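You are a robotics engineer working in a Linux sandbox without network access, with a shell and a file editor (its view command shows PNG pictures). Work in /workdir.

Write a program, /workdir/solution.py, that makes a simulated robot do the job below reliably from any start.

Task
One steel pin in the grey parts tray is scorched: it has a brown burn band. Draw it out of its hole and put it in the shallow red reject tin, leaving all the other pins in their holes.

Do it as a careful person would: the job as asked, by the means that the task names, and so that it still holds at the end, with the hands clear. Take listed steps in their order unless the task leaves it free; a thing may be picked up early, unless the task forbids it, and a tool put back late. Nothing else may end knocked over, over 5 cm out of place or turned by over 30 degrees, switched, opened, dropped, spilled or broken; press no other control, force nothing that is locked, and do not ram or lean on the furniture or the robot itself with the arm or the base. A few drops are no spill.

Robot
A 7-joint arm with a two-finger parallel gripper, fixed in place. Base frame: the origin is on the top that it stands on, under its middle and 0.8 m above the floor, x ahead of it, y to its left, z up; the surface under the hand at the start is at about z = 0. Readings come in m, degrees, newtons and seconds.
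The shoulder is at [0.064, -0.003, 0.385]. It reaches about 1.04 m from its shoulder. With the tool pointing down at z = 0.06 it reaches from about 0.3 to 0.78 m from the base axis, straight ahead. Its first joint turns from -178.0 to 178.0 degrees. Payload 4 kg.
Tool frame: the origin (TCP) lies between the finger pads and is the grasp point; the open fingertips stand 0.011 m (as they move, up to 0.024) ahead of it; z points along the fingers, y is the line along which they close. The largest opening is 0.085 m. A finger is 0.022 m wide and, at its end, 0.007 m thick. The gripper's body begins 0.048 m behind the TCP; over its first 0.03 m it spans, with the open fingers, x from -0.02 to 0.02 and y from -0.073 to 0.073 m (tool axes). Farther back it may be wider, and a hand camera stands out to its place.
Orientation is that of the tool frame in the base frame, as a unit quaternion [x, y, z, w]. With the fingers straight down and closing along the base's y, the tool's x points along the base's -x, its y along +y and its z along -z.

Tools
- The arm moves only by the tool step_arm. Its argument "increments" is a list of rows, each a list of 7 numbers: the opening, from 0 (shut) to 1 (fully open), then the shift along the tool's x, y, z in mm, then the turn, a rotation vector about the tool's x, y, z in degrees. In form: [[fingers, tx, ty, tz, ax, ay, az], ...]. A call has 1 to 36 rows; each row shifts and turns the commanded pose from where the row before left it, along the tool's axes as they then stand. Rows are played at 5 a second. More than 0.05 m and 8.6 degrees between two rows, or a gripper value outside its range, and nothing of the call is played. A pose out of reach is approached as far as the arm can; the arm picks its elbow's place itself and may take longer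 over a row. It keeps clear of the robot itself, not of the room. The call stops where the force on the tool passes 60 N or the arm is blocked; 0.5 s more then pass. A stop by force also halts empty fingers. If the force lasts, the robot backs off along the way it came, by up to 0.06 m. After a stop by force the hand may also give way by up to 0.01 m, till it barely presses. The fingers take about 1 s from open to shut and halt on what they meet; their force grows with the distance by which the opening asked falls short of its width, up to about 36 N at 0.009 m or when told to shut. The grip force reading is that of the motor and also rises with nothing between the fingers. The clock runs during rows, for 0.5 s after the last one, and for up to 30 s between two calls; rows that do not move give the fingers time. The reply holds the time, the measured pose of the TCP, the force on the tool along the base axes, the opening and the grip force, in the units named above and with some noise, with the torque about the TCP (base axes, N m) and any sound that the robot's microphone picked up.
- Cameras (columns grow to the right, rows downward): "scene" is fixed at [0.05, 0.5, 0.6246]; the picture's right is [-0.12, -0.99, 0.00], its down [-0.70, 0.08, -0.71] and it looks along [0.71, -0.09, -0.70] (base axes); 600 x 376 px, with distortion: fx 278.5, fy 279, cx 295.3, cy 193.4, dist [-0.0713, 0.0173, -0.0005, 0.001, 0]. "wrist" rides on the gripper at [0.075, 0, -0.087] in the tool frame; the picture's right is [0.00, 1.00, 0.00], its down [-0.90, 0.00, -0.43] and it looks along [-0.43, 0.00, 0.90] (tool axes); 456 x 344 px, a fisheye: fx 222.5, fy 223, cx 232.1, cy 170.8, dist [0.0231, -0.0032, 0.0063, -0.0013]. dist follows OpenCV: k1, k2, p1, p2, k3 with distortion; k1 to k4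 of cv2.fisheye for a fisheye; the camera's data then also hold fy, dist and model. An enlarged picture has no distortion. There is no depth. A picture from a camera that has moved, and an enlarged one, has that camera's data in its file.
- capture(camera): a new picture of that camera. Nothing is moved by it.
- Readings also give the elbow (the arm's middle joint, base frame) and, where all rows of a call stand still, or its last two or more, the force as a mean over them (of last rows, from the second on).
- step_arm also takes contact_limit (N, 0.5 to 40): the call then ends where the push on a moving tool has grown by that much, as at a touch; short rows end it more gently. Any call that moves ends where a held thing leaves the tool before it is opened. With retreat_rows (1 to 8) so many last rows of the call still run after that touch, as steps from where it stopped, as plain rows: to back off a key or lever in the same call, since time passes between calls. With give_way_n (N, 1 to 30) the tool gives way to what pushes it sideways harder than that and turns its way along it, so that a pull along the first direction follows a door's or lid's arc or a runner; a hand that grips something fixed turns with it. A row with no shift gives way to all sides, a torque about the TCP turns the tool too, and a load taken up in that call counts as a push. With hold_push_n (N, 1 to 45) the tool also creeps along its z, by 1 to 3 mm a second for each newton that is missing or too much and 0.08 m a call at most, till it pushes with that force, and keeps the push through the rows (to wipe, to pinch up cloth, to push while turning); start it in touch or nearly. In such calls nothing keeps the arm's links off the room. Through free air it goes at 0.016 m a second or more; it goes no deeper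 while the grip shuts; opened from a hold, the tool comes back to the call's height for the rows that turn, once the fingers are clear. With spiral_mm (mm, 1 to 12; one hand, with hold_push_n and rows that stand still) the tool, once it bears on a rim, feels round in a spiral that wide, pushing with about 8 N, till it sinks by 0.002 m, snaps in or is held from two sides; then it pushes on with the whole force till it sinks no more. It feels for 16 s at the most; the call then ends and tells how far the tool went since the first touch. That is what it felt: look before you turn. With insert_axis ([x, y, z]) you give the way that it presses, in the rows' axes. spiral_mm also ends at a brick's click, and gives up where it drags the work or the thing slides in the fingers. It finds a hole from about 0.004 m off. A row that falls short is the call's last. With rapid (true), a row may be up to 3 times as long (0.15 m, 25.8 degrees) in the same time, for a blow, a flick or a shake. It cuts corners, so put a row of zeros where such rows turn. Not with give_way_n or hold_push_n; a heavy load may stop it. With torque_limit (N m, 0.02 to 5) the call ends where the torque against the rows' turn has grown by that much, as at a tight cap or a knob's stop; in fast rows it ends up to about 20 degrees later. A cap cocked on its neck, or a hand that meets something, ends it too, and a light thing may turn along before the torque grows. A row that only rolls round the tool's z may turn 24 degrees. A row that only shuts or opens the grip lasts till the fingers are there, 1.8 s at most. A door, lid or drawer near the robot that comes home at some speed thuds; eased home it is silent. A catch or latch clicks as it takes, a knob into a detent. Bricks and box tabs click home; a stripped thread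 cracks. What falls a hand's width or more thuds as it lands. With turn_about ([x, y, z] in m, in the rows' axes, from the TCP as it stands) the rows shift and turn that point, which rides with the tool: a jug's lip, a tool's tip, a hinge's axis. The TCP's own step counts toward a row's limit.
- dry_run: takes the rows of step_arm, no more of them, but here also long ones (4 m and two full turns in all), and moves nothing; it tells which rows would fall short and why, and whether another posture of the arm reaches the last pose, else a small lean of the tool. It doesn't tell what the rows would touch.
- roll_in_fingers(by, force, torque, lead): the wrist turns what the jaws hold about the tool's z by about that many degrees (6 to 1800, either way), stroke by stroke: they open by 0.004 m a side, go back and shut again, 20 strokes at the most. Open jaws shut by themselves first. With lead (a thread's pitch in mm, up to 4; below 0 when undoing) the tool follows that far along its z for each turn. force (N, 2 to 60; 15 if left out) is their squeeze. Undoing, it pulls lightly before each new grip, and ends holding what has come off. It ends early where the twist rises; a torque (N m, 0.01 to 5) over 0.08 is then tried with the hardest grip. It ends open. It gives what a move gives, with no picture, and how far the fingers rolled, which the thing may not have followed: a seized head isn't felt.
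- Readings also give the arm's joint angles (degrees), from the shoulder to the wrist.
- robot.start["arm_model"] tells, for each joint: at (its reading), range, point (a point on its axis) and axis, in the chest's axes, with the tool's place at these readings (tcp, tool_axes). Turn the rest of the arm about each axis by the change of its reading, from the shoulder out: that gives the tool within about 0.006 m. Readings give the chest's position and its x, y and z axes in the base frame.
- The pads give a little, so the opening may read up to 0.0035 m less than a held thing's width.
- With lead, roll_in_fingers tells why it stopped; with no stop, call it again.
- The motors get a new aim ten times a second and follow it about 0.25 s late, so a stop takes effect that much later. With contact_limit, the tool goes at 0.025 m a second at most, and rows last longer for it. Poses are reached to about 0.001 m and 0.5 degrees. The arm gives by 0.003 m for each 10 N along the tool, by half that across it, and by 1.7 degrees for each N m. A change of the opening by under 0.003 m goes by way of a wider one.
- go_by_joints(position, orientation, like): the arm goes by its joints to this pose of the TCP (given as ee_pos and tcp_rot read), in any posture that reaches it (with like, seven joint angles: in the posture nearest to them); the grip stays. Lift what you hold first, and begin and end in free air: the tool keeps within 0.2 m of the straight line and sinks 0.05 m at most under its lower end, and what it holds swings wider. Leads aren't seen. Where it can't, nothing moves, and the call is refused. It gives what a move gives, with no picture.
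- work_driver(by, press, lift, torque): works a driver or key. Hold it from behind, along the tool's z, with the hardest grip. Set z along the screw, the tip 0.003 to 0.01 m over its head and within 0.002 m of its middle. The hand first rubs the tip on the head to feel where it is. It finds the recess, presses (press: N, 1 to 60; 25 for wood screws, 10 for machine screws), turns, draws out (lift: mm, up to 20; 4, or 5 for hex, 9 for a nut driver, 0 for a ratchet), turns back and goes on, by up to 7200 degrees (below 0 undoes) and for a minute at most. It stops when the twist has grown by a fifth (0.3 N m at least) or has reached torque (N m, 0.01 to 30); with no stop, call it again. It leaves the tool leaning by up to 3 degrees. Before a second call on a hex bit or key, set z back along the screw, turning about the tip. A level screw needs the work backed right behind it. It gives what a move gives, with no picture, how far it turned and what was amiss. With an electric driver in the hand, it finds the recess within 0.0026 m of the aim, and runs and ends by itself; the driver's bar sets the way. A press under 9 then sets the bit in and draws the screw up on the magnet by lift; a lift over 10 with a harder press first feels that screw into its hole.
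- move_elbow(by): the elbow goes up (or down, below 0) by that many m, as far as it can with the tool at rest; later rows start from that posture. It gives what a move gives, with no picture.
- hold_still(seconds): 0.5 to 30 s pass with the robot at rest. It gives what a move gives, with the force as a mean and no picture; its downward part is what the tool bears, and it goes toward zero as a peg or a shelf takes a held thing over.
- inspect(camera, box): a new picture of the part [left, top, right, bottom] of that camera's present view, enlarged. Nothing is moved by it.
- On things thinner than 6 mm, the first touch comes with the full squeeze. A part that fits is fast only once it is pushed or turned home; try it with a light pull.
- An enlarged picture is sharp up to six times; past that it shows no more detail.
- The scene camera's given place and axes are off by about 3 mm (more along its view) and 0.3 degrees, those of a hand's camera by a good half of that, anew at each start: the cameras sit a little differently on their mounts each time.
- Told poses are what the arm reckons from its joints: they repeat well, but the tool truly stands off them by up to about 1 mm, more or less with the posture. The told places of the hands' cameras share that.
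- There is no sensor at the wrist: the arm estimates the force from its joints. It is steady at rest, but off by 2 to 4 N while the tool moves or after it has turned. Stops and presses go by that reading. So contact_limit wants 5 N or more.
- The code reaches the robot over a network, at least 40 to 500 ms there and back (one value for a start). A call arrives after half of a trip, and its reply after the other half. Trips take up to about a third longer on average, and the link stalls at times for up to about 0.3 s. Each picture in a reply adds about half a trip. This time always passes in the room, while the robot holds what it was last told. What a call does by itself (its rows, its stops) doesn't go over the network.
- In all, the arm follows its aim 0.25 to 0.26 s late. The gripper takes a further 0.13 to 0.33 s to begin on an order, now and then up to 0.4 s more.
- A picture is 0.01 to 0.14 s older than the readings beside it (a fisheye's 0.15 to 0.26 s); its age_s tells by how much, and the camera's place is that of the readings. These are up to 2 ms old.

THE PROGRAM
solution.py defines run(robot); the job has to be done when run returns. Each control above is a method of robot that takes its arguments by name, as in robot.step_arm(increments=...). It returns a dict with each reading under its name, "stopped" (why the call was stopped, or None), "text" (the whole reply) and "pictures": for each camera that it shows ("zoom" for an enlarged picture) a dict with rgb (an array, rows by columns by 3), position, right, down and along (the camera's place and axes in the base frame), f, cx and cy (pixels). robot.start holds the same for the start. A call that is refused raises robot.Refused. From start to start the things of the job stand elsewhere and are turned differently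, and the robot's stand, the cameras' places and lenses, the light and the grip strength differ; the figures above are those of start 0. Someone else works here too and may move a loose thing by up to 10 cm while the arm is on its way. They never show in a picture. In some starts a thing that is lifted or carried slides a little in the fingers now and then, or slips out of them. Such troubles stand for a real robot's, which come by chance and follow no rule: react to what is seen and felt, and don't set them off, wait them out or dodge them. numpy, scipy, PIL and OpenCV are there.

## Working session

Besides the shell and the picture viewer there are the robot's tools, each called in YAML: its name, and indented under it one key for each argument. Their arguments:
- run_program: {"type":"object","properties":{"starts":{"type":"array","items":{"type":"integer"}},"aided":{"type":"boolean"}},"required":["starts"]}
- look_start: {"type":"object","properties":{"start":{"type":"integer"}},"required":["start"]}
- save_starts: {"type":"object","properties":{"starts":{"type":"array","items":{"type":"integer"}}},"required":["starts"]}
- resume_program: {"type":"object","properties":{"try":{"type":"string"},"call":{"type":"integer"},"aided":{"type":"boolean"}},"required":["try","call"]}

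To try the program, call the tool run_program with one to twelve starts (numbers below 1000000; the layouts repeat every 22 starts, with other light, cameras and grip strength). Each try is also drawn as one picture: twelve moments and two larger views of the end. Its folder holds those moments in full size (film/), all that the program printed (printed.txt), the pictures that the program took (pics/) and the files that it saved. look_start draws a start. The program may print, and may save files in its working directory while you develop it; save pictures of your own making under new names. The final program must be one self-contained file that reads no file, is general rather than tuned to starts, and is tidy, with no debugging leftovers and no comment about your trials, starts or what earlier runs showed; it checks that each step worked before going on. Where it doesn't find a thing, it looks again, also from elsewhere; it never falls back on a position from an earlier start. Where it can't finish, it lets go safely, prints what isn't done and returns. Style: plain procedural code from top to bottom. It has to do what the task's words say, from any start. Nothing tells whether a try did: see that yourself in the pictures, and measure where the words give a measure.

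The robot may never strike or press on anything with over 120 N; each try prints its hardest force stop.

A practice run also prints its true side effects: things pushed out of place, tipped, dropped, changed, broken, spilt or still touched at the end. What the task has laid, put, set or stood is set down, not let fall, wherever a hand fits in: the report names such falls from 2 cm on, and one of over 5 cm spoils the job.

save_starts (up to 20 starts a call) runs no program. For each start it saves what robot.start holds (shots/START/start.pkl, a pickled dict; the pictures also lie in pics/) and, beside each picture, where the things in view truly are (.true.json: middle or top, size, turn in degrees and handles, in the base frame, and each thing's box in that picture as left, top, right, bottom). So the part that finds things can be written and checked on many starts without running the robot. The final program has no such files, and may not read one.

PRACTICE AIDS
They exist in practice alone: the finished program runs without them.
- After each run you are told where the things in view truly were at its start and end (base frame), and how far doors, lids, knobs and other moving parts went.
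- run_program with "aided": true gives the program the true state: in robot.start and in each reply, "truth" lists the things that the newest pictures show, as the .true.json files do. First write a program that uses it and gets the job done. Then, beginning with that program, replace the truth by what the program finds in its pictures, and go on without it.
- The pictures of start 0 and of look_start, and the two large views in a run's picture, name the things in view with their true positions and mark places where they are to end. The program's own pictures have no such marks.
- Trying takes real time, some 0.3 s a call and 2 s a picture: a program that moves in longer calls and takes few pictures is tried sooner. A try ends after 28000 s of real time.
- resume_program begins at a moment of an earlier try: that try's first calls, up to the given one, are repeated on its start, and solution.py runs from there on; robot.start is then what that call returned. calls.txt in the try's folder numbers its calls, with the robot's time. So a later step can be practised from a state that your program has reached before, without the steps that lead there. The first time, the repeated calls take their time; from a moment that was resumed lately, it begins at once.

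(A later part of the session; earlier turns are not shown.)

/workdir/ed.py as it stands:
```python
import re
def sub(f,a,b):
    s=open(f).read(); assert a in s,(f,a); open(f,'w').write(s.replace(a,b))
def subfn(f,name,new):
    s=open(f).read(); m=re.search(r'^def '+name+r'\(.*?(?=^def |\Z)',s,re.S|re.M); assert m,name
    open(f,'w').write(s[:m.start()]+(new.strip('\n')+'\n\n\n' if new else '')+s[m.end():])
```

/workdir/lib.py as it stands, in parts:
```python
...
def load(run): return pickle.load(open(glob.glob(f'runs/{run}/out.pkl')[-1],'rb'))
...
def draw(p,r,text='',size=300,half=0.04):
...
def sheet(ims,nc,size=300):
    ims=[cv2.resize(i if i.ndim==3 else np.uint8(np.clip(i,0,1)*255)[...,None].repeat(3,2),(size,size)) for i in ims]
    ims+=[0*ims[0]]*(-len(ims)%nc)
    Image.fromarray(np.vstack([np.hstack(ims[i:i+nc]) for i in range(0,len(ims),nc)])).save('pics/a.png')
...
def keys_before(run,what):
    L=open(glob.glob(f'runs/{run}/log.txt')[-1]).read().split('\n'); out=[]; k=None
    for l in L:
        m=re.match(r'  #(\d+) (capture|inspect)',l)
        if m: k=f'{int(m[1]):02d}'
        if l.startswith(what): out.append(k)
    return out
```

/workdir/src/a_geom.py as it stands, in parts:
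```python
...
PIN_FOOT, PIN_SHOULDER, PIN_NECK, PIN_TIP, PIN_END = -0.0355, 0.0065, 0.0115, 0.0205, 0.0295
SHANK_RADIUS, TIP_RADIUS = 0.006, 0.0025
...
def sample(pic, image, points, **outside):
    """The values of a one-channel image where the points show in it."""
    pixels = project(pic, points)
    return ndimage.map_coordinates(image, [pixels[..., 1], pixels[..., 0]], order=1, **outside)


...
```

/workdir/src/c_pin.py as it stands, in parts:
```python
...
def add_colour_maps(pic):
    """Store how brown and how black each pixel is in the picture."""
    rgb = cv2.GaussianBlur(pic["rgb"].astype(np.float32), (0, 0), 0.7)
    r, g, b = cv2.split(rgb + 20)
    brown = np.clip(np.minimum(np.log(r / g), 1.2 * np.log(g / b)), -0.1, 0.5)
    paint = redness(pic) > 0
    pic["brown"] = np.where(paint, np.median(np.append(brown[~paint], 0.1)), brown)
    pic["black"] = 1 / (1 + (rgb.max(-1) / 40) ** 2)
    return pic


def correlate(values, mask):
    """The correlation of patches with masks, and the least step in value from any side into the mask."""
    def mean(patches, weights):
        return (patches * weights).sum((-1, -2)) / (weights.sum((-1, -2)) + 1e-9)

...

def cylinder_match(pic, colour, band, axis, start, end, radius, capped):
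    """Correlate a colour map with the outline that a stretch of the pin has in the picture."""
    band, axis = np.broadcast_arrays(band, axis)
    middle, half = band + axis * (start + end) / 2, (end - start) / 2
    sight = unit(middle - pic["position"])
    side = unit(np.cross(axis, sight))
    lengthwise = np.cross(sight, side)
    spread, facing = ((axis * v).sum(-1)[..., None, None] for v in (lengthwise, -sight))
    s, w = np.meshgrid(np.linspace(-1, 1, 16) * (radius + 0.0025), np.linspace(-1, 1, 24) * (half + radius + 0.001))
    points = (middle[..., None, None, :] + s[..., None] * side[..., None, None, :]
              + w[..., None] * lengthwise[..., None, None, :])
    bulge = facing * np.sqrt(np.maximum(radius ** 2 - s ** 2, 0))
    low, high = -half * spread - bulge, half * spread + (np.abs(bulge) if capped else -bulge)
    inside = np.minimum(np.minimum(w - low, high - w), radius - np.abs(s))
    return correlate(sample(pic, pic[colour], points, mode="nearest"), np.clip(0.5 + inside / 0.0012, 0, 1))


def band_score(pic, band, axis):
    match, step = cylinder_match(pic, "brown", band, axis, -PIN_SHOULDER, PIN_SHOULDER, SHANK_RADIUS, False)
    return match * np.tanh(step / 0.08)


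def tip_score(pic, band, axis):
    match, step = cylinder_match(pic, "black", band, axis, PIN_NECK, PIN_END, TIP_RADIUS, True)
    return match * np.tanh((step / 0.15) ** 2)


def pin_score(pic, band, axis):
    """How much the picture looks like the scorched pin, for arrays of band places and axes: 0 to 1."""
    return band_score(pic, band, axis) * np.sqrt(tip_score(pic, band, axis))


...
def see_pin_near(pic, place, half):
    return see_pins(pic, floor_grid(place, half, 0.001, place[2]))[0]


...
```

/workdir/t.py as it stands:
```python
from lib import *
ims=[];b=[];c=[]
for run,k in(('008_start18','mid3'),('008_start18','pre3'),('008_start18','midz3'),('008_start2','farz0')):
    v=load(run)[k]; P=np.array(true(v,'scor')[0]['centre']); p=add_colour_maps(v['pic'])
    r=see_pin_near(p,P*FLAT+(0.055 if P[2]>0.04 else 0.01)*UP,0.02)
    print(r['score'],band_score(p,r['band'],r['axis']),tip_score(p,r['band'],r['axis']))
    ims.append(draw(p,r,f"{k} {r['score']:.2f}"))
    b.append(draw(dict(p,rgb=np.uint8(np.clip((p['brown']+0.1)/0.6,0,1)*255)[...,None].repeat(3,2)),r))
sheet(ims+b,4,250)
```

View /workdir/pics/a.png

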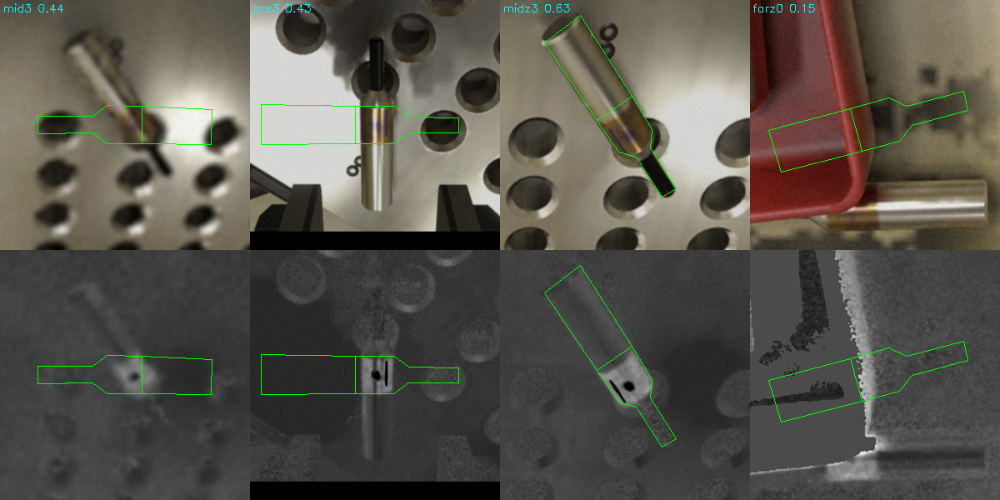

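run_program:
  starts: [200,203,206,209,212]

```text
start 200: the program ran to its end; ended at 87 s after 42 calls; force stops 0; side effects: none; picture: runs/011_start200/film.png
truly, at the start (base frame, m): scorched pin middle [0.501, 0.614, 0.056], turned 57.0 degrees; reject tin middle [0.314, 0.515, 0.018], turned 98.0 degrees; broken pin stub middle [0.305, 0.528, 0.01], turned 104.0 degrees; broken pin stub middle [0.309, 0.475, 0.01], turned 112.0 degrees; pin rack middle [0.23, 0.315, 0.013], turned 0.0 degrees; broken pin stub middle [0.324, 0.498, 0.01], turned 78.0 degrees; broken pin stub middle [0.32, 0.554, 0.01], turned 89.0 degrees
truly, at the end (base frame, m): scorched pin middle [0.307, 0.499, 0.01], turned 46.0 degrees; reject tin middle [0.314, 0.515, 0.018], turned 98.0 degrees; broken pin stub middle [0.32, 0.554, 0.01], turned 89.0 degrees; broken pin stub middle [0.306, 0.529, 0.01], turned 103.0 degrees; broken pin stub middle [0.331, 0.504, 0.01], turned 69.0 degrees; broken pin stub middle [0.309, 0.475, 0.01], turned 112.0 degrees; steel pin middle [0.5, 0.646, 0.056], turned 47.0 degrees; steel pin middle [0.521, 0.614, 0.056], turned 94.0 degrees; steel pin middle [0.521, 0.646, 0.056], turned 84.0 degrees; steel pin middle [0.5, 0.678, 0.056], turned 37.0 degrees; steel pin middle [0.541, 0.615, 0.056], turned 131.0 degrees; steel pin middle [0.52, 0.678, 0.056], turned 74.0 degrees; steel pin middle [0.541, 0.647, 0.056], turned 121.0 degrees; steel pin middle [0.562, 0.615, 0.056], turned 168.0 degrees; steel pin middle [0.54, 0.678, 0.056], turned 111.0 degrees; steel pin middle [0.561, 0.647, 0.056], turned 158.0 degrees
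Done: the scorched pin lies in the reject tin.

start 203: the program ran to its end; ended at 71 s after 41 calls; force stops 0; side effects: none; picture: runs/011_start203/film.png
truly, at the start (base frame, m): scorched pin middle [0.614, -0.551, 0.056], turned -33.0 degrees; reject tin middle [0.477, -0.208, 0.018], turned 66.0 degrees; broken pin stub middle [0.502, -0.178, 0.01], turned 57.0 degrees; broken pin stub middle [0.477, -0.192, 0.01], turned 72.0 degrees; broken pin stub middle [0.477, -0.228, 0.01], turned 46.0 degrees; broken pin stub middle [0.452, -0.239, 0.01], turned 80.0 degrees; pin rack middle [0.315, -0.28, 0.013], turned -90.0 degrees
truly, at the end (base frame, m): scorched pin middle [0.459, -0.218, 0.01], turned 15.0 degrees; reject tin middle [0.477, -0.208, 0.018], turned 66.0 degrees; broken pin stub middle [0.452, -0.241, 0.01], turned 80.0 degrees; broken pin stub middle [0.482, -0.234, 0.01], turned 46.0 degrees; pin rack middle [0.315, -0.28, 0.013], turned -90.0 degrees; broken pin stub middle [0.477, -0.192, 0.01], turned 72.0 degrees; broken pin stub middle [0.502, -0.178, 0.01], turned 57.0 degrees; steel pin middle [0.614, -0.571, 0.056], turned 4.0 degrees; steel pin middle [0.646, -0.55, 0.056], turned -43.0 degrees; steel pin middle [0.615, -0.591, 0.056], turned 41.0 degrees; steel pin middle [0.646, -0.571, 0.056], turned -6.0 degrees; steel pin middle [0.678, -0.55, 0.056], turned -53.0 degrees; steel pin middle [0.615, -0.612, 0.056], turned 78.0 degrees; steel pin middle [0.647, -0.591, 0.056], turned 31.0 degrees; steel pin middle [0.678, -0.57, 0.056], turned -16.0 degrees; steel pin middle [0.647, -0.611, 0.056], turned 68.0 degrees
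Done: the scorched pin lies in the reject tin.

start 206: the program ran to its end; ended at 88 s after 44 calls; force stops 0; side effects: none; picture: runs/011_start206/film.png
truly, at the start (base frame, m): scorched pin middle [0.451, 0.614, 0.056], turned 57.0 degrees; reject tin middle [0.146, 0.693, 0.018], turned 147.0 degrees; pin rack middle [0.18, 0.315, 0.013], turned 0.0 degrees
truly, at the end (base frame, m): scorched pin middle [0.146, 0.679, 0.016], turned 76.0 degrees; reject tin middle [0.146, 0.693, 0.018], turned 147.0 degrees; broken pin stub middle [0.184, 0.659, 0.01], turned -22.0 degrees; broken pin stub middle [0.166, 0.69, 0.01], turned 127.0 degrees; broken pin stub middle [0.132, 0.694, 0.01], turned 153.0 degrees; broken pin stub middle [0.12, 0.723, 0.01], turned 138.0 degrees; steel pin middle [0.45, 0.646, 0.056], turned 47.0 degrees; steel pin middle [0.45, 0.678, 0.056], turned 37.0 degrees; steel pin middle [0.471, 0.646, 0.056], turned 84.0 degrees; steel pin middle [0.471, 0.614, 0.056], turned 94.0 degrees; pin rack middle [0.18, 0.315, 0.013], turned 0.0 degrees; steel pin middle [0.47, 0.678, 0.056], turned 74.0 degrees; steel pin middle [0.491, 0.647, 0.056], turned 121.0 degrees; steel pin middle [0.491, 0.615, 0.056], turned 131.0 degrees; steel pin middle [0.49, 0.678, 0.056], turned 111.0 degrees; steel pin middle [0.511, 0.647, 0.056], turned 158.0 degrees
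Done: the scorched pin lies in the reject tin.

start 209: the program ran to its end; ended at 123 s after 66 calls; force stops 0; side effects: none; picture: runs/011_start209/film.png
truly, at the start (base frame, m): scorched pin middle [0.501, 0.614, 0.056], turned 57.0 degrees; reject tin middle [0.331, 0.565, 0.018], turned 103.0 degrees; pin rack middle [0.23, 0.315, 0.013], turned 0.0 degrees
truly, at the end (base frame, m): scorched pin middle [0.327, 0.552, 0.019], turned 36.0 degrees; reject tin middle [0.331, 0.565, 0.018], turned 103.0 degrees; broken pin stub middle [0.334, 0.604, 0.01], turned 94.0 degrees; broken pin stub middle [0.324, 0.58, 0.01], turned 107.0 degrees; broken pin stub middle [0.344, 0.545, 0.01], turned 97.0 degrees; broken pin stub middle [0.329, 0.525, 0.01], turned 116.0 degrees; steel pin middle [0.5, 0.646, 0.056], turned 47.0 degrees; steel pin middle [0.521, 0.614, 0.056], turned 94.0 degrees; steel pin middle [0.521, 0.646, 0.056], turned 84.0 degrees; steel pin middle [0.541, 0.615, 0.056], turned 131.0 degrees; steel pin middle [0.541, 0.647, 0.056], turned 121.0 degrees; steel pin middle [0.562, 0.615, 0.056], turned 168.0 degrees; steel pin middle [0.561, 0.647, 0.056], turned 158.0 degrees; steel pin middle [0.561, 0.679, 0.056], turned 148.0 degrees; steel pin middle [0.582, 0.615, 0.056], turned -155.0 degrees; steel pin middle [0.581, 0.647, 0.056], turned -165.0 degrees
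Done: the scorched pin lies in the reject tin.

start 212: the program ran to its end; ended at 79 s after 41 calls; force stops 0; side effects: none; picture: runs/011_start212/film.png
truly, at the start (base frame, m): scorched pin middle [0.501, 0.614, 0.056], turned 57.0 degrees; reject tin middle [0.245, 0.5, 0.018], turned -142.0 degrees; parts tray middle [0.618, 0.553, 0.02], turned 1.0 degrees; pin rack middle [0.23, 0.315, 0.013], turned 0.0 degrees; steel pin middle [0.521, 0.614, 0.056], turned 94.0 degrees; steel pin middle [0.541, 0.615, 0.056], turned 131.0 degrees; steel pin middle [0.562, 0.615, 0.056], turned 168.0 degrees; steel pin middle [0.582, 0.615, 0.056], turned -155.0 degrees; steel pin middle [0.602, 0.616, 0.056], turned -118.0 degrees; trigger lock middle [0.848, 0.521, 0.409], turned to -0.0 degrees (shut 0.0, open 30.0); broken pin stub middle [0.281, 0.516, 0.01], turned -128.0 degrees; steel pin middle [0.623, 0.616, 0.056], turned -81.0 degrees; steel pin middle [0.5, 0.646, 0.056], turned 47.0 degrees; wash gun trigger middle [0.848, 0.515, 0.441], turned to -0.0 degrees (shut 0.0, open 14.0); steel pin middle [0.521, 0.646, 0.056], turned 84.0 degrees; steel pin middle [0.643, 0.617, 0.056], turned -44.0 degrees
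truly, at the end (base frame, m): scorched pin middle [0.236, 0.497, 0.019], turned -36.0 degrees; reject tin middle [0.245, 0.5, 0.018], turned -142.0 degrees; broken pin stub middle [0.281, 0.516, 0.01], turned -128.0 degrees; broken pin stub middle [0.255, 0.517, 0.01], turned -162.0 degrees; broken pin stub middle [0.238, 0.482, 0.01], turned -129.0 degrees; broken pin stub middle [0.208, 0.485, 0.01], turned -151.0 degrees; pin rack middle [0.23, 0.315, 0.013], turned 0.0 degrees; steel pin middle [0.5, 0.646, 0.056], turned 47.0 degrees; steel pin middle [0.521, 0.614, 0.056], turned 94.0 degrees; steel pin middle [0.521, 0.646, 0.056], turned 84.0 degrees; steel pin middle [0.541, 0.615, 0.056], turned 131.0 degrees; steel pin middle [0.5, 0.678, 0.056], turned 37.0 degrees; steel pin middle [0.541, 0.647, 0.056], turned 121.0 degrees; steel pin middle [0.52, 0.678, 0.056], turned 74.0 degrees; steel pin middle [0.562, 0.615, 0.056], turned 168.0 degrees; steel pin middle [0.561, 0.647, 0.056], turned 158.0 degrees
truly, parts that move: trigger lock turns from 0 (shut) to 30 (open) degrees: -0 at the start, -0 to -0 on the way, -0 at the end; wash gun trigger turns from 0 (shut) to 14 (open) degrees: -0 at the start, -0 to -0 on the way, -0 at the end
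Done: the scorched pin lies in the reject tin.
```

```bash
cd /workdir && cat > lg.sh <<'E'
#!/bin/bash
# compact log: lg.sh run [from-pattern]
sed -n "/${2:-pick_pin}/,\$p" runs/$1/log.txt | sed -E "s/ j \[[^]]*\]//; s/lim=None //; s/\{'camera': //; s/, 'box[^}]*\}//; s/ \[\]$//; s/, /,/g; s/STOP stopped/STOP/; s/ bank-?0//; s/0\.([0-9])/.\1/g" | cut -c1-170
E
chmod +x lg.sh; ./lg.sh 011_start209 | head -50; grep -h -e slide -e mount -e tin_in runs/011*/log.txt | tr '\n' ' '
```

```text
> pick_pin (,{band=[.5005,.6136,.0561] axis=[-.0111,.0084,.9999] score=.6633})
< stands_in_hole True
< plan_grip ([.4902,.6135,.068],R(h0 lean35))
  #18 t=39.0 rows=3 [.469,.6371,.1427] R(h1 lean26) F [-1.6,.0,-.4] op .0208 .1  
  #19 t=4.3 rows=2 [.4675,.613,.1222] R(h0 lean35) F [.3,-.5,-.8] op .0208 .1  
  #20 t=41.5 rows=2 [.4671,.6133,.0999] R(h1 lean35) F [-2.3,-.7,-.5] op .0208 .1  
  #21 inspect 'wrist'
< see_pins {band=[.5127,.6136,.0504] axis=[.185,.0034,.9827] score=.7594 spot=[.5045,.6136,.0561]}[]
  #22 t=42.9 rows=1 lim=8 [.4671,.6133,.1014] R(h1 lean35) F [-.6,-.7,.1] op .0208 .1  
  #23 t=45.8 rows=11 lim=8 [.4913,.6136,.0674] R(h0 lean35) F [-.4,.3,1.2] op .0208 .1  
  #24 t=47.8 rows=3 [.4911,.6136,.0675] R(h0 lean35) F [-.4,.7,.9] op .0115 32.8  
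  #25 t=5.3 rows=9 lim=15 [.4896,.6138,.1037] R(h0 lean35) F [1.5,.1,-3.6] op .0048 17.4  
  #26 t=51.6 rows=9 lim=6 [.4898,.6142,.1034] R(h0 lean35) F [-1.0,.2,1.3] op .0048 3.4 STOP in row 3: the force on the tool changed by as much as was asked; the commande
  #27 t=53.3 rows=3 [.49,.6136,.1033] R(h0 lean35) F [-.7,1.1,.9] op .0208 .0  
  #28 t=55.2 rows=6 [.4667,.6137,.136] R(h1 lean35) F [-.3,.2,2.4] op .0208 .2  
< pick_pin False
  #29 t=57.6 rows=3 [.467,.6134,.1361] R(h1 lean35) F [-.5,1.3,-.1] op .0848 .0  
> measure_tin ()
  #30 t=61.9 rows=18 [.3521,.4494,.1266] R(h-80 lean-35) F [.1,2.5,2.4] op .0848 .1  
  #31 capture 'wrist'}
< see_tin {centre=[.3309,.5647,.0] heading=102.1443 misfit=.0005}
> find_pin ()
  #32 t=63.2 rows=1 [.3519,.4489,.131] R(h-79 lean-35) F [1.2,2.7,1.6] op .0848 .0  
  #33 t=67.5 rows=18 [.4283,.614,.2092] R(h1 lean26) F [-.1,-.3,.2] op .0848 .0  
  #34 capture 'wrist'}
< see_pins {band=[.4867,.613,.0677] axis=[.3398,.0106,.9404] score=.4614 spot=[.4938,.6122,.055]}[.1,.08]
  #35 inspect 'wrist'
< see_pins {band=[.5205,.6137,.0322] axis=[.191,-.005,.9816] score=.7149 spot=[.4968,.6132,.055]}[.08,.01]
  #36 t=71.3 rows=5 [.4896,.536,.1578] R(h1 lean26) F [-.7,1.7,2.5] op .0848 .0  
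  #37 t=72.2 rows=1 [.4899,.5359,.1431] R(h1 lean26) F [-1.0,.7,1.1] op .0848 .0  
  #38 inspect 'wrist'
< see_pins {band=[.5151,.6236,.0375] axis=[.2348,.1392,.962] score=.7603 spot=[.4968,.6112,.055]}[.11,.04]
< triangulate_pin {band=[.5009,.6135,.0561] axis=[.0094,.004,.9999] score=.7219}
< find_pin {band=[.5009,.6135,.0561] axis=[.0094,.004,.9999] score=.7219}
< lies_in_tin False
> pick_pin (,{band=[.5009,.6135,.0561] axis=[.0094,.004,.9999] score=.7219})
< stands_in_hole True
< plan_grip ([.4905,.6135,.068],R(h0 lean35))
  #39 t=77.2 rows=3 [.4899,.536,.1434] R(h1 lean26) F [-1.5,.5,1.0] op .0203 .0  
  #40 t=78.7 rows=4 [.4678,.6126,.1123] R(h0 lean35) F [.1,.5,2.2] op .0203 .1  
  #41 t=79.9 rows=1 [.4669,.6132,.1004] R(h1 lean35) F [-.1,1.8,2.1] op .0203 .1  
  #42 inspect 'wrist'
< see_pins {band=[.513,.6135,.0486] axis=[.2624,-.0026,.9649] score=.7635 spot=[.5029,.6135,.0561]}[]
  #43 t=81.3 rows=1 lim=8 [.4677,.6134,.1006] R(h0 lean35) F [.5,-.3,-.2] op .0203 .0  
  #44 t=84.0 rows=10 lim=8 [.4906,.6138,.0673] R(h0 lean35) F [-1.0,-.5,.8] op .0203 .0  
  #45 t=85.7 rows=3 [.4905,.6139,.0675] R(h0 lean35) F [-1.0,-.2,.9] op .0115 32.6  
  #46 t=88.4 rows=9 lim=15 [.4915,.6131,.1034] R(h0 lean35) F [.7,.3,-.8] op .0115 32.6  
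  #47 t=9.1 rows=5 [.4311,.6118,.1049] R(h1 lean35) F [3.0,-.4,-1.3] op .0115 32.7  
< pick_pin True
> lay_pin ()
< see_mount_error ([0.0001, 0.0001, 0.004], 0.4979) < see_slide -0.0010 < tin_in_place True < see_mount_error ([-0.0025, 0.0017, 0.004], 0.4606) < see_slide -0.0020 < tin_in_place True < see_mount_error ([-0.0028, -0.0011, 0.0042], 0.4229) < see_slide -0.0130 < tin_in_place True < see_slide 0.0010 < tin_in_place True < see_mount_error ([-0.002, 0.001, -0.0006], 0.4676) < see_slide -0.0010 < tin_in_place True < see_mount_error ([0.0058, 0.0004, -0.0052], 0.4881) < see_slide 0.0000 < tin_in_place True 
```

```bash
cd /workdir && sed -i 's#s/0\\.(\[0-9\])/.\\1/g#s/([^0-9])0\\.([0-9])/\\1.\\2/g#' lg.sh && python - <<'E'
from ed import *
f='src/c_pin.py'
sub(f,'''    """Store how brown and how black each pixel is in the picture."""''','''    """Store in the picture how brown, how black and how light each pixel is."""''')
sub(f,'''    brown = np.clip(np.minimum(np.log(r / g), 1.2 * np.log(g / b)), -0.1, 0.5)
''','''    brown = np.minimum(np.log(r / g), 1.2 * np.log(g / b))
    brown = brown.clip(np.percentile(brown, 20), 0.5)
''')
sub(f,'''    return pic
''','''    pic["light"] = np.log(g)
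    return pic
''')
sub(f,'''def cylinder_match(pic, colour, band, axis, start, end, radius, capped):
    """Correlate a colour map with the outline that a stretch of the pin has in the picture."""''','''def cylinder_patch(pic, colour, band, axis, start, end, radius, capped=False):
    """A patch of a colour map round a stretch of the pin, and the mask of that stretch in it."""''')
sub(f,'''    return correlate(sample(pic, pic[colour], points, mode="nearest"), np.clip(0.5 + inside / 0.0012, 0, 1))''','''    return sample(pic, pic[colour], points, mode="nearest"), np.clip(0.5 + inside / 0.0012, 0, 1)''')
sub(f,'cylinder_match(pic, "brown", band, axis, -PIN_SHOULDER, PIN_SHOULDER, SHANK_RADIUS, False)','correlate(*cylinder_patch(pic, "brown", band, axis, -PIN_SHOULDER, PIN_SHOULDER, SHANK_RADIUS))')
sub(f,'cylinder_match(pic, "black", band, axis, PIN_NECK, PIN_END, TIP_RADIUS, True)','correlate(*cylinder_patch(pic, "black", band, axis, PIN_NECK, PIN_END, TIP_RADIUS, capped=True))')
subfn(f,'pin_score','''
def shank_score(pic, band, axis):
    """The shiny shank shows stripes along itself."""
    light = cylinder_patch(pic, "light", band, axis, -0.024, -0.01, SHANK_RADIUS)[0][..., 6:18, :]
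    across = np.abs(np.diff(light.mean(-2))).mean(-1)
    along = np.abs(np.diff(light, axis=-2)).mean((-1, -2))
    return np.clip(across / (along + 0.04), 0.3, 1)


def pin_score(pic, band, axis):
    """How much the picture looks like the scorched pin, for arrays of band places and axes: 0 to 1."""
    return band_score(pic, band, axis) * np.sqrt(tip_score(pic, band, axis) * shank_score(pic, band, axis))
''')
E
(python tp.py > tp.out 2>&1 &); python t.py
```

```text
0.5837288420073227 0.6805246162166521 0.7357573783552402
0.434720315700796 0.5352235798689194 0.6597044231401171
0.7093263045593438 0.7622444593773613 0.8659714586689616
0.12402358119661454 0.2525282947196763 0.24120618676128544
```

run_program:
  starts: [301,302,303,304,305,306,307,308,309,311]

```text
start 301: the program ran to its end; ended at 77 s after 42 calls; force stops 0; side effects: none; picture: runs/012_start301/film.png
truly, at the start (base frame, m): scorched pin middle [0.614, -0.551, 0.056], turned -33.0 degrees; reject tin middle [0.679, -0.313, 0.018], turned -146.0 degrees; pin rack middle [0.315, -0.28, 0.013], turned -90.0 degrees; broken pin stub middle [0.642, -0.325, 0.01], turned -155.0 degrees; broken pin stub middle [0.69, -0.296, 0.01], turned -166.0 degrees; broken pin stub middle [0.671, -0.327, 0.01], turned -140.0 degrees; broken pin stub middle [0.717, -0.3, 0.01], turned -132.0 degrees
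truly, at the end (base frame, m): scorched pin middle [0.688, -0.32, 0.015], turned -98.0 degrees; reject tin middle [0.679, -0.313, 0.018], turned -146.0 degrees; broken pin stub middle [0.642, -0.325, 0.01], turned -155.0 degrees; broken pin stub middle [0.67, -0.327, 0.01], turned -140.0 degrees; broken pin stub middle [0.69, -0.297, 0.01], turned -166.0 degrees; broken pin stub middle [0.728, -0.289, 0.01], turned 45.0 degrees; steel pin middle [0.646, -0.55, 0.056], turned -43.0 degrees; steel pin middle [0.678, -0.55, 0.056], turned -53.0 degrees; steel pin middle [0.646, -0.571, 0.056], turned -6.0 degrees; steel pin middle [0.614, -0.571, 0.056], turned 4.0 degrees; steel pin middle [0.678, -0.57, 0.056], turned -16.0 degrees; steel pin middle [0.647, -0.591, 0.056], turned 31.0 degrees; steel pin middle [0.615, -0.591, 0.056], turned 41.0 degrees; steel pin middle [0.678, -0.59, 0.056], turned 21.0 degrees; steel pin middle [0.647, -0.611, 0.056], turned 68.0 degrees; steel pin middle [0.615, -0.612, 0.056], turned 78.0 degrees
Done: the scorched pin lies in the reject tin.

start 302: the program ran to its end; ended at 77 s after 42 calls; force stops 0; side effects: none; picture: runs/012_start302/film.png
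truly, at the start (base frame, m): scorched pin middle [0.501, 0.614, 0.056], turned 57.0 degrees; reject tin middle [0.195, 0.692, 0.018], turned 90.0 degrees; pin rack middle [0.23, 0.315, 0.013], turned 0.0 degrees; broken pin stub middle [0.185, 0.653, 0.01], turned 104.0 degrees; steel pin middle [0.521, 0.614, 0.056], turned 94.0 degrees; broken pin stub middle [0.203, 0.674, 0.01], turned 70.0 degrees; steel pin middle [0.5, 0.646, 0.056], turned 47.0 degrees; steel pin middle [0.541, 0.615, 0.056], turned 131.0 degrees; steel pin middle [0.521, 0.646, 0.056], turned 84.0 degrees; steel pin middle [0.562, 0.615, 0.056], turned 168.0 degrees; steel pin middle [0.5, 0.678, 0.056], turned 37.0 degrees; steel pin middle [0.541, 0.647, 0.056], turned 121.0 degrees; broken pin stub middle [0.188, 0.706, 0.01], turned 96.0 degrees
truly, at the end (base frame, m): scorched pin middle [0.186, 0.677, 0.01], turned 39.0 degrees; reject tin middle [0.195, 0.692, 0.018], turned 90.0 degrees; broken pin stub middle [0.188, 0.639, 0.01], turned -76.0 degrees; broken pin stub middle [0.209, 0.673, 0.01], turned 61.0 degrees; broken pin stub middle [0.188, 0.707, 0.01], turned 96.0 degrees; broken pin stub middle [0.206, 0.73, 0.01], turned 81.0 degrees; steel pin middle [0.5, 0.646, 0.056], turned 47.0 degrees; steel pin middle [0.5, 0.678, 0.056], turned 37.0 degrees; pin rack middle [0.23, 0.315, 0.013], turned 0.0 degrees; steel pin middle [0.521, 0.614, 0.056], turned 94.0 degrees; steel pin middle [0.521, 0.646, 0.056], turned 84.0 degrees; steel pin middle [0.52, 0.678, 0.056], turned 74.0 degrees; steel pin middle [0.541, 0.615, 0.056], turned 131.0 degrees; steel pin middle [0.541, 0.647, 0.056], turned 121.0 degrees; steel pin middle [0.54, 0.678, 0.056], turned 111.0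 degrees; steel pin middle [0.562, 0.615, 0.056], turned 168.0 degrees
Done: the scorched pin lies in the reject tin.

start 303: the program ran to its end; ended at 71 s after 42 calls; force stops 0; side effects: none; picture: runs/012_start303/film.png
truly, at the start (base frame, m): scorched pin middle [0.501, 0.614, 0.056], turned 57.0 degrees; reject tin middle [0.148, 0.605, 0.018], turned -69.0 degrees; pin rack middle [0.23, 0.315, 0.013], turned 0.0 degrees
truly, at the end (base frame, m): scorched pin middle [0.148, 0.606, 0.01], turned 86.0 degrees; reject tin middle [0.148, 0.605, 0.018], turned -69.0 degrees; broken pin stub middle [0.144, 0.645, 0.01], turned -55.0 degrees; broken pin stub middle [0.134, 0.619, 0.01], turned -89.0 degrees; broken pin stub middle [0.164, 0.586, 0.01], turned 116.0 degrees; broken pin stub middle [0.151, 0.566, 0.01], turned -78.0 degrees; steel pin middle [0.5, 0.678, 0.056], turned 37.0 degrees; steel pin middle [0.5, 0.646, 0.056], turned 49.0 degrees; steel pin middle [0.52, 0.678, 0.056], turned 74.0 degrees; steel pin middle [0.521, 0.646, 0.056], turned 84.0 degrees; steel pin middle [0.521, 0.614, 0.056], turned 94.0 degrees; pin rack middle [0.23, 0.315, 0.013], turned 0.0 degrees; steel pin middle [0.54, 0.678, 0.056], turned 111.0 degrees; steel pin middle [0.541, 0.647, 0.056], turned 121.0 degrees; steel pin middle [0.541, 0.615, 0.056], turned 131.0 degrees; loader power cable middle [-0.01, 0.996, 0.271]
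Done: the scorched pin lies in the reject tin.

start 304: the program ran to its end; ended at 109 s after 70 calls; force stops 0; side effects: none; picture: runs/012_start304/film.png
truly, at the start (base frame, m): scorched pin middle [0.501, 0.614, 0.056], turned 57.0 degrees; reject tin middle [0.325, 0.617, 0.018], turned -90.0 degrees; cell lamp switch middle [-0.205, 0.128, 0.27], turned to 35.0 degrees (shut -35.0, open 35.0); reset button middle [-0.205, 0.133, 0.375], slid to -0.0 (shut 0.0, open 0.004); pin rack middle [0.23, 0.315, 0.013], turned 0.0 degrees; collet switch middle [-0.205, 0.128, 0.455], turned to -35.0 degrees (shut -35.0, open 35.0); stop button middle [-0.277, 0.133, 0.375], slid to -0.0 (shut 0.0, open 0.004); emergency stop button middle [-0.247, 0.114, 0.19], slid to 0.0 (shut 0.0, open 0.008); coolant switch middle [-0.277, 0.128, 0.455], turned to -35.0 degrees (shut -35.0, open 35.0)
truly, at the end (base frame, m): scorched pin middle [0.327, 0.63, 0.01], turned -105.0 degrees; reject tin middle [0.325, 0.617, 0.018], turned -90.0 degrees; broken pin stub middle [0.334, 0.591, 0.01], turned 96.0 degrees; broken pin stub middle [0.335, 0.656, 0.01], turned -76.0 degrees; broken pin stub middle [0.32, 0.645, 0.01], turned -105.0 degrees; broken pin stub middle [0.314, 0.579, 0.01], turned -99.0 degrees; steel pin middle [0.5, 0.646, 0.056], turned 47.0 degrees; steel pin middle [0.5, 0.678, 0.056], turned 37.0 degrees; steel pin middle [0.521, 0.614, 0.056], turned 94.0 degrees; steel pin middle [0.521, 0.646, 0.056], turned 84.0 degrees; steel pin middle [0.52, 0.678, 0.056], turned 74.0 degrees; steel pin middle [0.541, 0.615, 0.056], turned 131.0 degrees; steel pin middle [0.541, 0.647, 0.056], turned 121.0 degrees; steel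 pin middle [0.54, 0.678, 0.056], turned 111.0 degrees; steel pin middle [0.562, 0.615, 0.056], turned 168.0 degrees; steel pin middle [0.561, 0.647, 0.056], turned 158.0 degrees
truly, parts that move: cell lamp switch turns from -35 (shut) to 35 (open) degrees: 35 at the start, 35 to 35 on the way, 35 at the end; reset button slides from 0 (shut) to 4 (open) mm: -0 at the start, -0 to -0 on the way, -0 at the end; collet switch turns from -35 (shut) to 35 (open) degrees: -35 at the start, -35 to -35 on the way, -35 at the end; stop button slides from 0 (shut) to 4 (open) mm: -0 at the start, -0 to -0 on the way, -0 at the end; emergency stop button slides from 0 (shut) to 8 (open) mm: 0 at the start, 0 to 0 on the way, 0 at the end; coolant switch turns from -35 (shut) to 35 (open) degrees: -35 at the start, -35 to -35 on the way, -35 at the end
Done: the scorched pin lies in the reject tin.

start 305: the program ran to its end; ended at 79 s after 43 calls; force stops 0; side effects: none; picture: runs/012_start305/film.png
truly, at the start (base frame, m): scorched pin middle [0.614, -0.551, 0.056], turned -33.0 degrees; reject tin middle [0.614, -0.315, 0.018], turned -146.0 degrees; pin rack middle [0.315, -0.28, 0.013], turned -90.0 degrees
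truly, at the end (base frame, m): scorched pin middle [0.601, -0.312, 0.019], turned -21.0 degrees; reject tin middle [0.614, -0.315, 0.018], turned -146.0 degrees; broken pin stub middle [0.577, -0.327, 0.01], turned -155.0 degrees; broken pin stub middle [0.606, -0.329, 0.01], turned -140.0 degrees; broken pin stub middle [0.625, -0.299, 0.01], turned -166.0 degrees; broken pin stub middle [0.652, -0.302, 0.01], turned -132.0 degrees; pin rack middle [0.315, -0.28, 0.013], turned -90.0 degrees; steel pin middle [0.646, -0.55, 0.056], turned -43.0 degrees; steel pin middle [0.614, -0.571, 0.056], turned 4.0 degrees; steel pin middle [0.678, -0.55, 0.056], turned -53.0 degrees; steel pin middle [0.646, -0.571, 0.056], turned -6.0 degrees; steel pin middle [0.615, -0.592, 0.056], turned 41.0 degrees; steel pin middle [0.678, -0.57, 0.056], turned -16.0 degrees; steel pin middle [0.646, -0.591, 0.056], turned 31.0 degrees; steel pin middle [0.615, -0.612, 0.056], turned 78.0 degrees; steel pin middle [0.678, -0.59, 0.056], turned 21.0 degrees
Done: the scorched pin lies in the reject tin.

start 306: the program ran to its end; ended at 90 s after 42 calls; force stops 0; side effects: none; picture: runs/012_start306/film.png
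truly, at the start (base frame, m): scorched pin middle [0.614, -0.551, 0.056], turned -33.0 degrees; reject tin middle [0.529, -0.21, 0.018], turned 103.0 degrees; pin rack middle [0.315, -0.28, 0.013], turned -90.0 degrees; broken pin stub middle [0.528, -0.25, 0.01], turned 117.0 degrees; broken pin stub middle [0.54, -0.226, 0.01], turned 83.0 degrees; broken pin stub middle [0.519, -0.198, 0.01], turned 109.0 degrees; broken pin stub middle [0.531, -0.171, 0.01], turned 94.0 degrees; steel pin middle [0.614, -0.571, 0.056], turned 4.0 degrees; steel pin middle [0.646, -0.55, 0.056], turned -43.0 degrees; steel pin middle [0.615, -0.591, 0.056], turned 41.0 degrees; steel pin middle [0.646, -0.571, 0.056], turned -6.0 degrees; steel pin middle [0.678, -0.55, 0.056], turned -53.0 degrees; steel pin middle [0.615, -0.612, 0.056], turned 78.0 degrees; steel pin middle [0.647, -0.591, 0.056], turned 31.0 degrees; steel pin middle [0.678, -0.57, 0.056], turned -16.0 degrees; steel pin middle [0.615, -0.632, 0.056], turned 115.0 degrees
truly, at the end (base frame, m): scorched pin middle [0.534, -0.198, 0.02], turned -122.0 degrees; reject tin middle [0.529, -0.21, 0.018], turned 103.0 degrees; broken pin stub middle [0.528, -0.25, 0.01], turned 117.0 degrees; broken pin stub middle [0.54, -0.226, 0.01], turned 83.0 degrees; broken pin stub middle [0.516, -0.197, 0.01], turned 107.0 degrees; broken pin stub middle [0.531, -0.171, 0.01], turned 94.0 degrees; pin rack middle [0.315, -0.28, 0.013], turned -90.0 degrees; steel pin middle [0.646, -0.55, 0.056], turned -43.0 degrees; steel pin middle [0.614, -0.571, 0.056], turned 4.0 degrees; steel pin middle [0.678, -0.55, 0.056], turned -53.0 degrees; steel pin middle [0.646, -0.571, 0.056], turned -6.0 degrees; steel pin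 middle [0.615, -0.591, 0.056], turned 41.0 degrees; steel pin middle [0.678, -0.57, 0.056], turned -16.0 degrees; steel pin middle [0.647, -0.591, 0.056], turned 31.0 degrees; steel pin middle [0.678, -0.59, 0.056], turned 21.0 degrees; parts tray middle [0.553, -0.668, 0.02], turned -89.0 degrees
Done: the scorched pin lies in the reject tin.

start 307: the program ran to its end; ended at 88 s after 41 calls; force stops 0; side effects: none; picture: runs/012_start307/film.png
truly, at the start (base frame, m): scorched pin middle [0.501, 0.614, 0.056], turned 57.0 degrees; reject tin middle [0.176, 0.588, 0.018], turned -133.0 degrees; pin rack middle [0.23, 0.315, 0.013], turned 0.0 degrees
truly, at the end (base frame, m): scorched pin middle [0.16, 0.584, 0.015], turned -6.0 degrees; reject tin middle [0.176, 0.588, 0.018], turned -133.0 degrees; broken pin stub middle [0.21, 0.609, 0.01], turned -119.0 degrees; broken pin stub middle [0.183, 0.607, 0.01], turned -153.0 degrees; broken pin stub middle [0.167, 0.562, 0.01], turned -111.0 degrees; broken pin stub middle [0.142, 0.568, 0.01], turned -143.0 degrees; steel pin middle [0.5, 0.646, 0.056], turned 47.0 degrees; steel pin middle [0.5, 0.678, 0.056], turned 37.0 degrees; pin rack middle [0.23, 0.315, 0.013], turned 0.0 degrees; steel pin middle [0.521, 0.614, 0.056], turned 94.0 degrees; steel pin middle [0.541, 0.615, 0.056], turned 131.0 degrees; parts tray middle [0.618, 0.553, 0.02], turned 1.0 degrees
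Done: the scorched pin lies in the reject tin.

start 308: the program ran to its end; ended at 94 s after 44 calls; force stops 0; side effects: none; picture: runs/012_start308/film.png
truly, at the start (base frame, m): scorched pin middle [0.501, 0.614, 0.056], turned 57.0 degrees; reject tin middle [0.314, 0.505, 0.018], turned 26.0 degrees; broken pin stub middle [0.301, 0.49, 0.01], turned 6.0 degrees; broken pin stub middle [0.275, 0.497, 0.01], turned 40.0 degrees; broken pin stub middle [0.324, 0.517, 0.01], turned 32.0 degrees; broken pin stub middle [0.353, 0.512, 0.01], turned 17.0 degrees; pin rack middle [0.23, 0.315, 0.013], turned 0.0 degrees; steel pin middle [0.521, 0.614, 0.056], turned 94.0 degrees; steel pin middle [0.5, 0.646, 0.056], turned 47.0 degrees; steel pin middle [0.541, 0.615, 0.056], turned 131.0 degrees; steel pin middle [0.521, 0.646, 0.056], turned 84.0 degrees; steel pin middle [0.5, 0.678, 0.056], turned 37.0 degrees; steel pin middle [0.562, 0.615, 0.056], turned 168.0 degrees; steel pin middle [0.541, 0.647, 0.056], turned 121.0 degrees; steel pin middle [0.52, 0.678, 0.056], turned 74.0 degrees; steel pin middle [0.582, 0.615, 0.056], turned -155.0 degrees
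truly, at the end (base frame, m): scorched pin middle [0.315, 0.502, 0.01], turned 32.0 degrees; reject tin middle [0.314, 0.505, 0.018], turned 26.0 degrees; broken pin stub middle [0.301, 0.49, 0.01], turned 6.0 degrees; broken pin stub middle [0.275, 0.497, 0.01], turned 40.0 degrees; broken pin stub middle [0.324, 0.517, 0.01], turned 32.0 degrees; broken pin stub middle [0.353, 0.512, 0.01], turned 17.0 degrees; pin rack middle [0.23, 0.315, 0.013], turned 0.0 degrees; steel pin middle [0.521, 0.614, 0.056], turned 94.0 degrees; steel pin middle [0.5, 0.646, 0.056], turned 47.0 degrees; steel pin middle [0.541, 0.615, 0.056], turned 131.0 degrees; steel pin middle [0.521, 0.646, 0.056], turned 84.0 degrees; steel pin middle [0.5, 0.678, 0.056], turned 37.0 degrees; steel pin middle [0.562, 0.615, 0.056], turned 168.0 degrees; steel pin middle [0.541, 0.647, 0.056], turned 121.0 degrees; steel pin middle [0.52, 0.678, 0.056], turned 74.0 degrees; steel pin middle [0.582, 0.615, 0.056], turned -155.0 degrees
Done: the scorched pin lies in the reject tin.

start 309: the program ran to its end; ended at 92 s after 48 calls; force stops 0; side effects: none; picture: runs/012_start309/film.png
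truly, at the start (base frame, m): scorched pin middle [0.614, -0.551, 0.056], turned -33.0 degrees; reject tin middle [0.607, -0.304, 0.018], turned -67.0 degrees; pin rack middle [0.315, -0.28, 0.013], turned -90.0 degrees
truly, at the end (base frame, m): scorched pin middle [0.607, -0.284, 0.01], turned -110.0 degrees; reject tin middle [0.607, -0.304, 0.018], turned -67.0 degrees; broken pin stub middle [0.612, -0.343, 0.01], turned -76.0 degrees; broken pin stub middle [0.619, -0.315, 0.01], turned -61.0 degrees; broken pin stub middle [0.59, -0.294, 0.01], turned -91.0 degrees; broken pin stub middle [0.601, -0.264, 0.01], turned -54.0 degrees; steel pin middle [0.646, -0.55, 0.056], turned -43.0 degrees; steel pin middle [0.614, -0.571, 0.056], turned 4.0 degrees; steel pin middle [0.678, -0.55, 0.056], turned -53.0 degrees; steel pin middle [0.646, -0.571, 0.056], turned -6.0 degrees; steel pin middle [0.615, -0.592, 0.056], turned 41.0 degrees; steel pin middle [0.678, -0.57, 0.056], turned -16.0 degrees; steel pin middle [0.646, -0.591, 0.056], turned 31.0 degrees; steel pin middle [0.615, -0.612, 0.056], turned 78.0 degrees; steel pin middle [0.678, -0.59, 0.056], turned 21.0 degrees; steel pin middle [0.647, -0.611, 0.056], turned 68.0 degrees
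Done: the scorched pin lies in the reject tin.

start 311: the program ran to its end; ended at 93 s after 51 calls; force stops 0; side effects: none; picture: runs/012_start311/film.png
truly, at the start (base frame, m): scorched pin middle [0.614, -0.551, 0.056], turned -33.0 degrees; reject tin middle [0.58, -0.296, 0.018], turned 88.0 degrees; pin rack middle [0.315, -0.28, 0.013], turned -90.0 degrees
truly, at the end (base frame, m): scorched pin middle [0.577, -0.302, 0.01], turned 70.0 degrees; reject tin middle [0.58, -0.296, 0.018], turned 88.0 degrees; broken pin stub middle [0.569, -0.334, 0.01], turned 102.0 degrees; broken pin stub middle [0.586, -0.319, 0.01], turned 72.0 degrees; broken pin stub middle [0.573, -0.272, 0.01], turned -89.0 degrees; steel pin middle [0.646, -0.55, 0.056], turned -43.0 degrees; broken pin stub middle [0.592, -0.259, 0.01], turned 79.0 degrees; steel pin middle [0.614, -0.571, 0.056], turned 4.0 degrees; steel pin middle [0.678, -0.55, 0.056], turned -53.0 degrees; steel pin middle [0.646, -0.571, 0.056], turned -6.0 degrees; steel pin middle [0.615, -0.592, 0.056], turned 41.0 degrees; steel pin middle [0.678, -0.57, 0.056], turned -16.0 degrees; steel pin middle [0.646, -0.591, 0.056], turned 31.0 degrees; steel pin middle [0.615, -0.612, 0.056], turned 78.0 degrees; steel pin middle [0.678, -0.59, 0.056], turned 21.0 degrees; steel pin middle [0.647, -0.611, 0.056], turned 68.0 degrees
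Done: the scorched pin lies in the reject tin.
```

```bash
cd /workdir && cut -c1-700 tp.out; for d in runs/012*; do echo $d $(grep -h -e slide -e 'tin_in_place F' -e 'pick_pin F' $d/log.txt | tr '\n' ' '); done
```

```text
runs/012_start301 < see_slide -0.0010
runs/012_start302 < see_slide -0.0010
runs/012_start303 < see_slide 0.0000
runs/012_start304 < see_slide -0.0010
runs/012_start305 < see_slide -0.0020
runs/012_start306 < see_slide -0.0020
runs/012_start307 < see_slide -0.0030
runs/012_start308 < see_slide -0.0170 < see_slide -0.0010
runs/012_start309 < see_slide 0.0000
runs/012_start311 < see_slide 0.0000
```

```bash
cd /workdir; grep -v ' t=' runs/012_start304/log.txt | sed -n '/tin_in_place/,$p' | cut -c1-150 | grep -v '#'; echo; for s in 309 311; do grep -v '#' runs/012_start$s/log.txt | cut -c1-100 | head -14; done; cut -c1-700 tp.out
```

```text
< tin_in_place True
> measure_tin ()
< see_tin {centre=[0.3278, 0.6147, 0.0] heading=90.0000 misfit=0.0006}
> find_pin ()
< see_pins {band=[0.339, 0.6321, -0.0016] axis=[0.959, -0.2827, 0.0211] score=0.5604 spot=[0.3335, 0.6317, 0.018]}[0.24, 0.23]
< see_pins {band=[0.329, 0.63, 0.0188] axis=[0.9684, -0.2434, -0.0554] score=0.2841 spot=[0.3315, 0.6327, 0.018]}[0.1, 0.01]
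< see_pins {band=[0.331, 0.6324, 0.006] axis=[0.9508, -0.3093, 0.0189] score=0.3245 spot=[0.3315, 0.6327, 0.018]}[0.2, 0.14]
< see_pins {band=[0.3329, 0.631, 0.0114] axis=[0.9533, -0.2908, -0.082] score=0.3373 spot=[0.3335, 0.6327, 0.018]}[0.02, 0.01]
< see_pins {band=[0.3357, 0.623, -0.0102] axis=[0.9622, -0.1859, 0.1992] score=0.5370 spot=[0.3335, 0.6307, 0.018]}[0.28, 0.08]
< see_pins {band=[0.3326, 0.6284, 0.0113] axis=[0.9686, -0.2455, 0.0401] score=0.5551 spot=[0.3335, 0.6317, 0.018]}[0.12, 0.04]
< see_pins {band=[0.3354, 0.6235, -0.0015] axis=[0.96, -0.178, 0.216] score=0.5444 spot=[0.3335, 0.6317, 0.018]}[0.1, 0.1]
< triangulate_pin {band=[0.3326, 0.6282, 0.0107] axis=[0.9687, -0.2484, 0.0004] score=0.5430}
< see_pins {band=[0.4644, 0.5813, 0.0727] axis=[-0.0912, -0.7533, 0.6513] score=0.0741 spot=[0.4805, 0.5627, 0.055]}[0.04, 0.01]
< see_pins {band=[0.3339, 0.632, 0.0101] axis=[0.9434, -0.3287, 0.0432] score=0.4376 spot=[0.3326, 0.6313, 0.018]}[0.2, 0.17]
< see_pins {band=[0.3314, 0.6284, 0.0202] axis=[0.9427, -0.3261, 0.0705] score=0.2252 spot=[0.3336, 0.6323, 0.018]}[0.01, 0.0]
< see_pins {band=[0.5502, 0.4183, 0.0266] axis=[0.9963, 0.0272, -0.082] score=0.3783 spot=[0.5416, 0.4293, 0.055]}[0.33, 0.29]
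< see_pins {band=[0.5281, 0.42, 0.0323] axis=[-0.9662, -0.0098, -0.2575] score=0.2726 spot=[0.5216, 0.4303, 0.055]}[0.22, 0.21]
< see_pins {band=[0.3324, 0.6317, 0.008] axis=[0.9568, -0.2904, -0.0109] score=0.3522 spot=[0.3346, 0.6313, 0.018]}[0.03, 0.0]
< see_pins {band=[0.3332, 0.6303, 0.015] axis=[0.9531, -0.2701, -0.1363] score=0.3626 spot=[0.3336, 0.6323, 0.018]}[0.21, 0.1]
< triangulate_pin {band=[0.3338, 0.6305, 0.0117] axis=[0.9586, -0.2847, -0.0095] score=0.3383}
< see_pins {band=[0.3742, 0.6205, 0.0231] axis=[-0.8519, 0.1015, 0.5138] score=0.0681 spot=[0.3756, 0.6203, 0.0211]}[0.06, 0.02]
< see_pins {band=[0.3321, 0.6296, 0.0119] axis=[0.9411, -0.2728, -0.1996] score=0.4955 spot=[0.3336, 0.6313, 0.018]}[0.24, 0.2]
< see_pins {band=[0.3359, 0.6295, 0.0231] axis=[0.9597, -0.2741, 0.0614] score=0.4564 spot=[0.3346, 0.6313, 0.018]}[0.06, 0.02]
< see_pins {band=[0.3334, 0.6267, 0.0047] axis=[0.9677, -0.2269, 0.1103] score=0.5920 spot=[0.3346, 0.6313, 0.018]}[0.11, 0.07]
< triangulate_pin {band=[0.3329, 0.6293, 0.0133] axis=[0.9609, -0.2707, -0.0578] score=0.4930}
< find_pin {band=[0.3329, 0.6293, 0.0133] axis=[0.9609, -0.2707, -0.0578] score=0.4930}
< lies_in_tin True
cpu 26.456075759

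< see_mount_error ([0.004, 0.0006, -0.0028], 0.4146)
< see_tray {score=0.4508 centre=[0.522, -0.682, 0.0] heading=-89.0000}
< see_tray {score=0.1823 centre=[0.478, -0.582, 0.0] heading=-89.0000}
< see_tin {centre=[0.6116, -0.3045, 0.0] heading=113.1986 misfit=0.0039}
< see_tin {centre=[0.5797, -0.2728, 0.0] heading=135.9094 misfit=0.0544}
< see_tray {score=0.5569 centre=[0.55, -0.662, 0.0] heading=-89.5000}
> measure_tin ()
< see_tin {centre=[0.6052, -0.3025, 0.0] heading=113.5232 misfit=0.0023}
> find_pin ()
< see_pins {band=[0.6179, -0.5664, 0.044] axis=[0.0437, -0.0691, 0.9967] score=0.6559 spot=[0.6131, 
< see_pins {band=[0.6201, -0.5713, 0.0399] axis=[0.0667, -0.1721, 0.9828] score=0.7585 spot=[0.6141,
< see_pins {band=[0.612, -0.5703, 0.0442] axis=[-0.0567, -0.2295, 0.9717] score=0.7032 spot=[0.6141,
< triangulate_pin {band=[0.6143, -0.5542, 0.0572] axis=[0.0095, 0.0162, 0.9998] score=0.6974}
< find_pin {band=[0.6143, -0.5542, 0.0572] axis=[0.0095, 0.0162, 0.9998] score=0.6974}
< see_mount_error ([-0.0004, 0.0014, 0.0025], 0.4337)
< see_tray {score=0.1845 centre=[0.556, -0.526, 0.0] heading=-90.0000}
< see_tray {score=0.1229 centre=[0.514, -0.582, 0.0] heading=-91.0000}
< see_tin {centre=[0.5858, -0.2984, 0.0] heading=87.6141 misfit=0.0033}
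< see_tin {centre=[0.5766, -0.3006, 0.0] heading=88.2101 misfit=0.0043}
< see_tray {score=0.2669 centre=[0.548, -0.66, 0.0] heading=-90.0000}
< see_tray {score=0.3868 centre=[0.55, -0.662, 0.0] heading=-89.5000}
> measure_tin ()
< see_tin {centre=[0.5803, -0.2979, 0.0] heading=88.0251 misfit=0.0017}
> find_pin ()
< see_pins {band=[0.6217, -0.5733, 0.0366] axis=[0.1143, -0.2111, 0.9708] score=0.5602 spot=[0.6141,
< see_pins {band=[0.6226, -0.5715, 0.0385] axis=[0.1085, -0.2736, 0.9557] score=0.7654 spot=[0.6161,
< see_pins {band=[0.6116, -0.573, 0.041] axis=[-0.0749, -0.2871, 0.955] score=0.7142 spot=[0.6151, -
< triangulate_pin {band=[0.6153, -0.5516, 0.0588] axis=[0.0231, 0.0094, 0.9997] score=0.6922}
```

```bash
cd /workdir && pgrep -f tp.py; cat > t.py <<'E'
from lib import *
ims=[];b=[];c=[]
o=load('012_start304'); ks=keys_before('012_start304','< see_pins')
for i in (5,7,9,13,16):
    v=o[ks[i]]; p=add_colour_maps(v['pic'])
    r=see_pin_near(p,np.array([0.333,0.63,0.012]),0.02)
    ims.append(draw(p,r,f"{r['score']:.2f} b{band_score(p,r['band'],r['axis']):.2f} t{tip_score(p,r['band'],r['axis']):.2f} s{shank_score(p,r['band'],r['axis']):.2f}"))
    b.append(draw(dict(p,rgb=np.uint8(np.clip((p['brown']+0.1)/0.6,0,1)*255)[...,None].repeat(3,2)),r))
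sheet(ims+b,5,280)
E
python t.py
```

```text
2878
```

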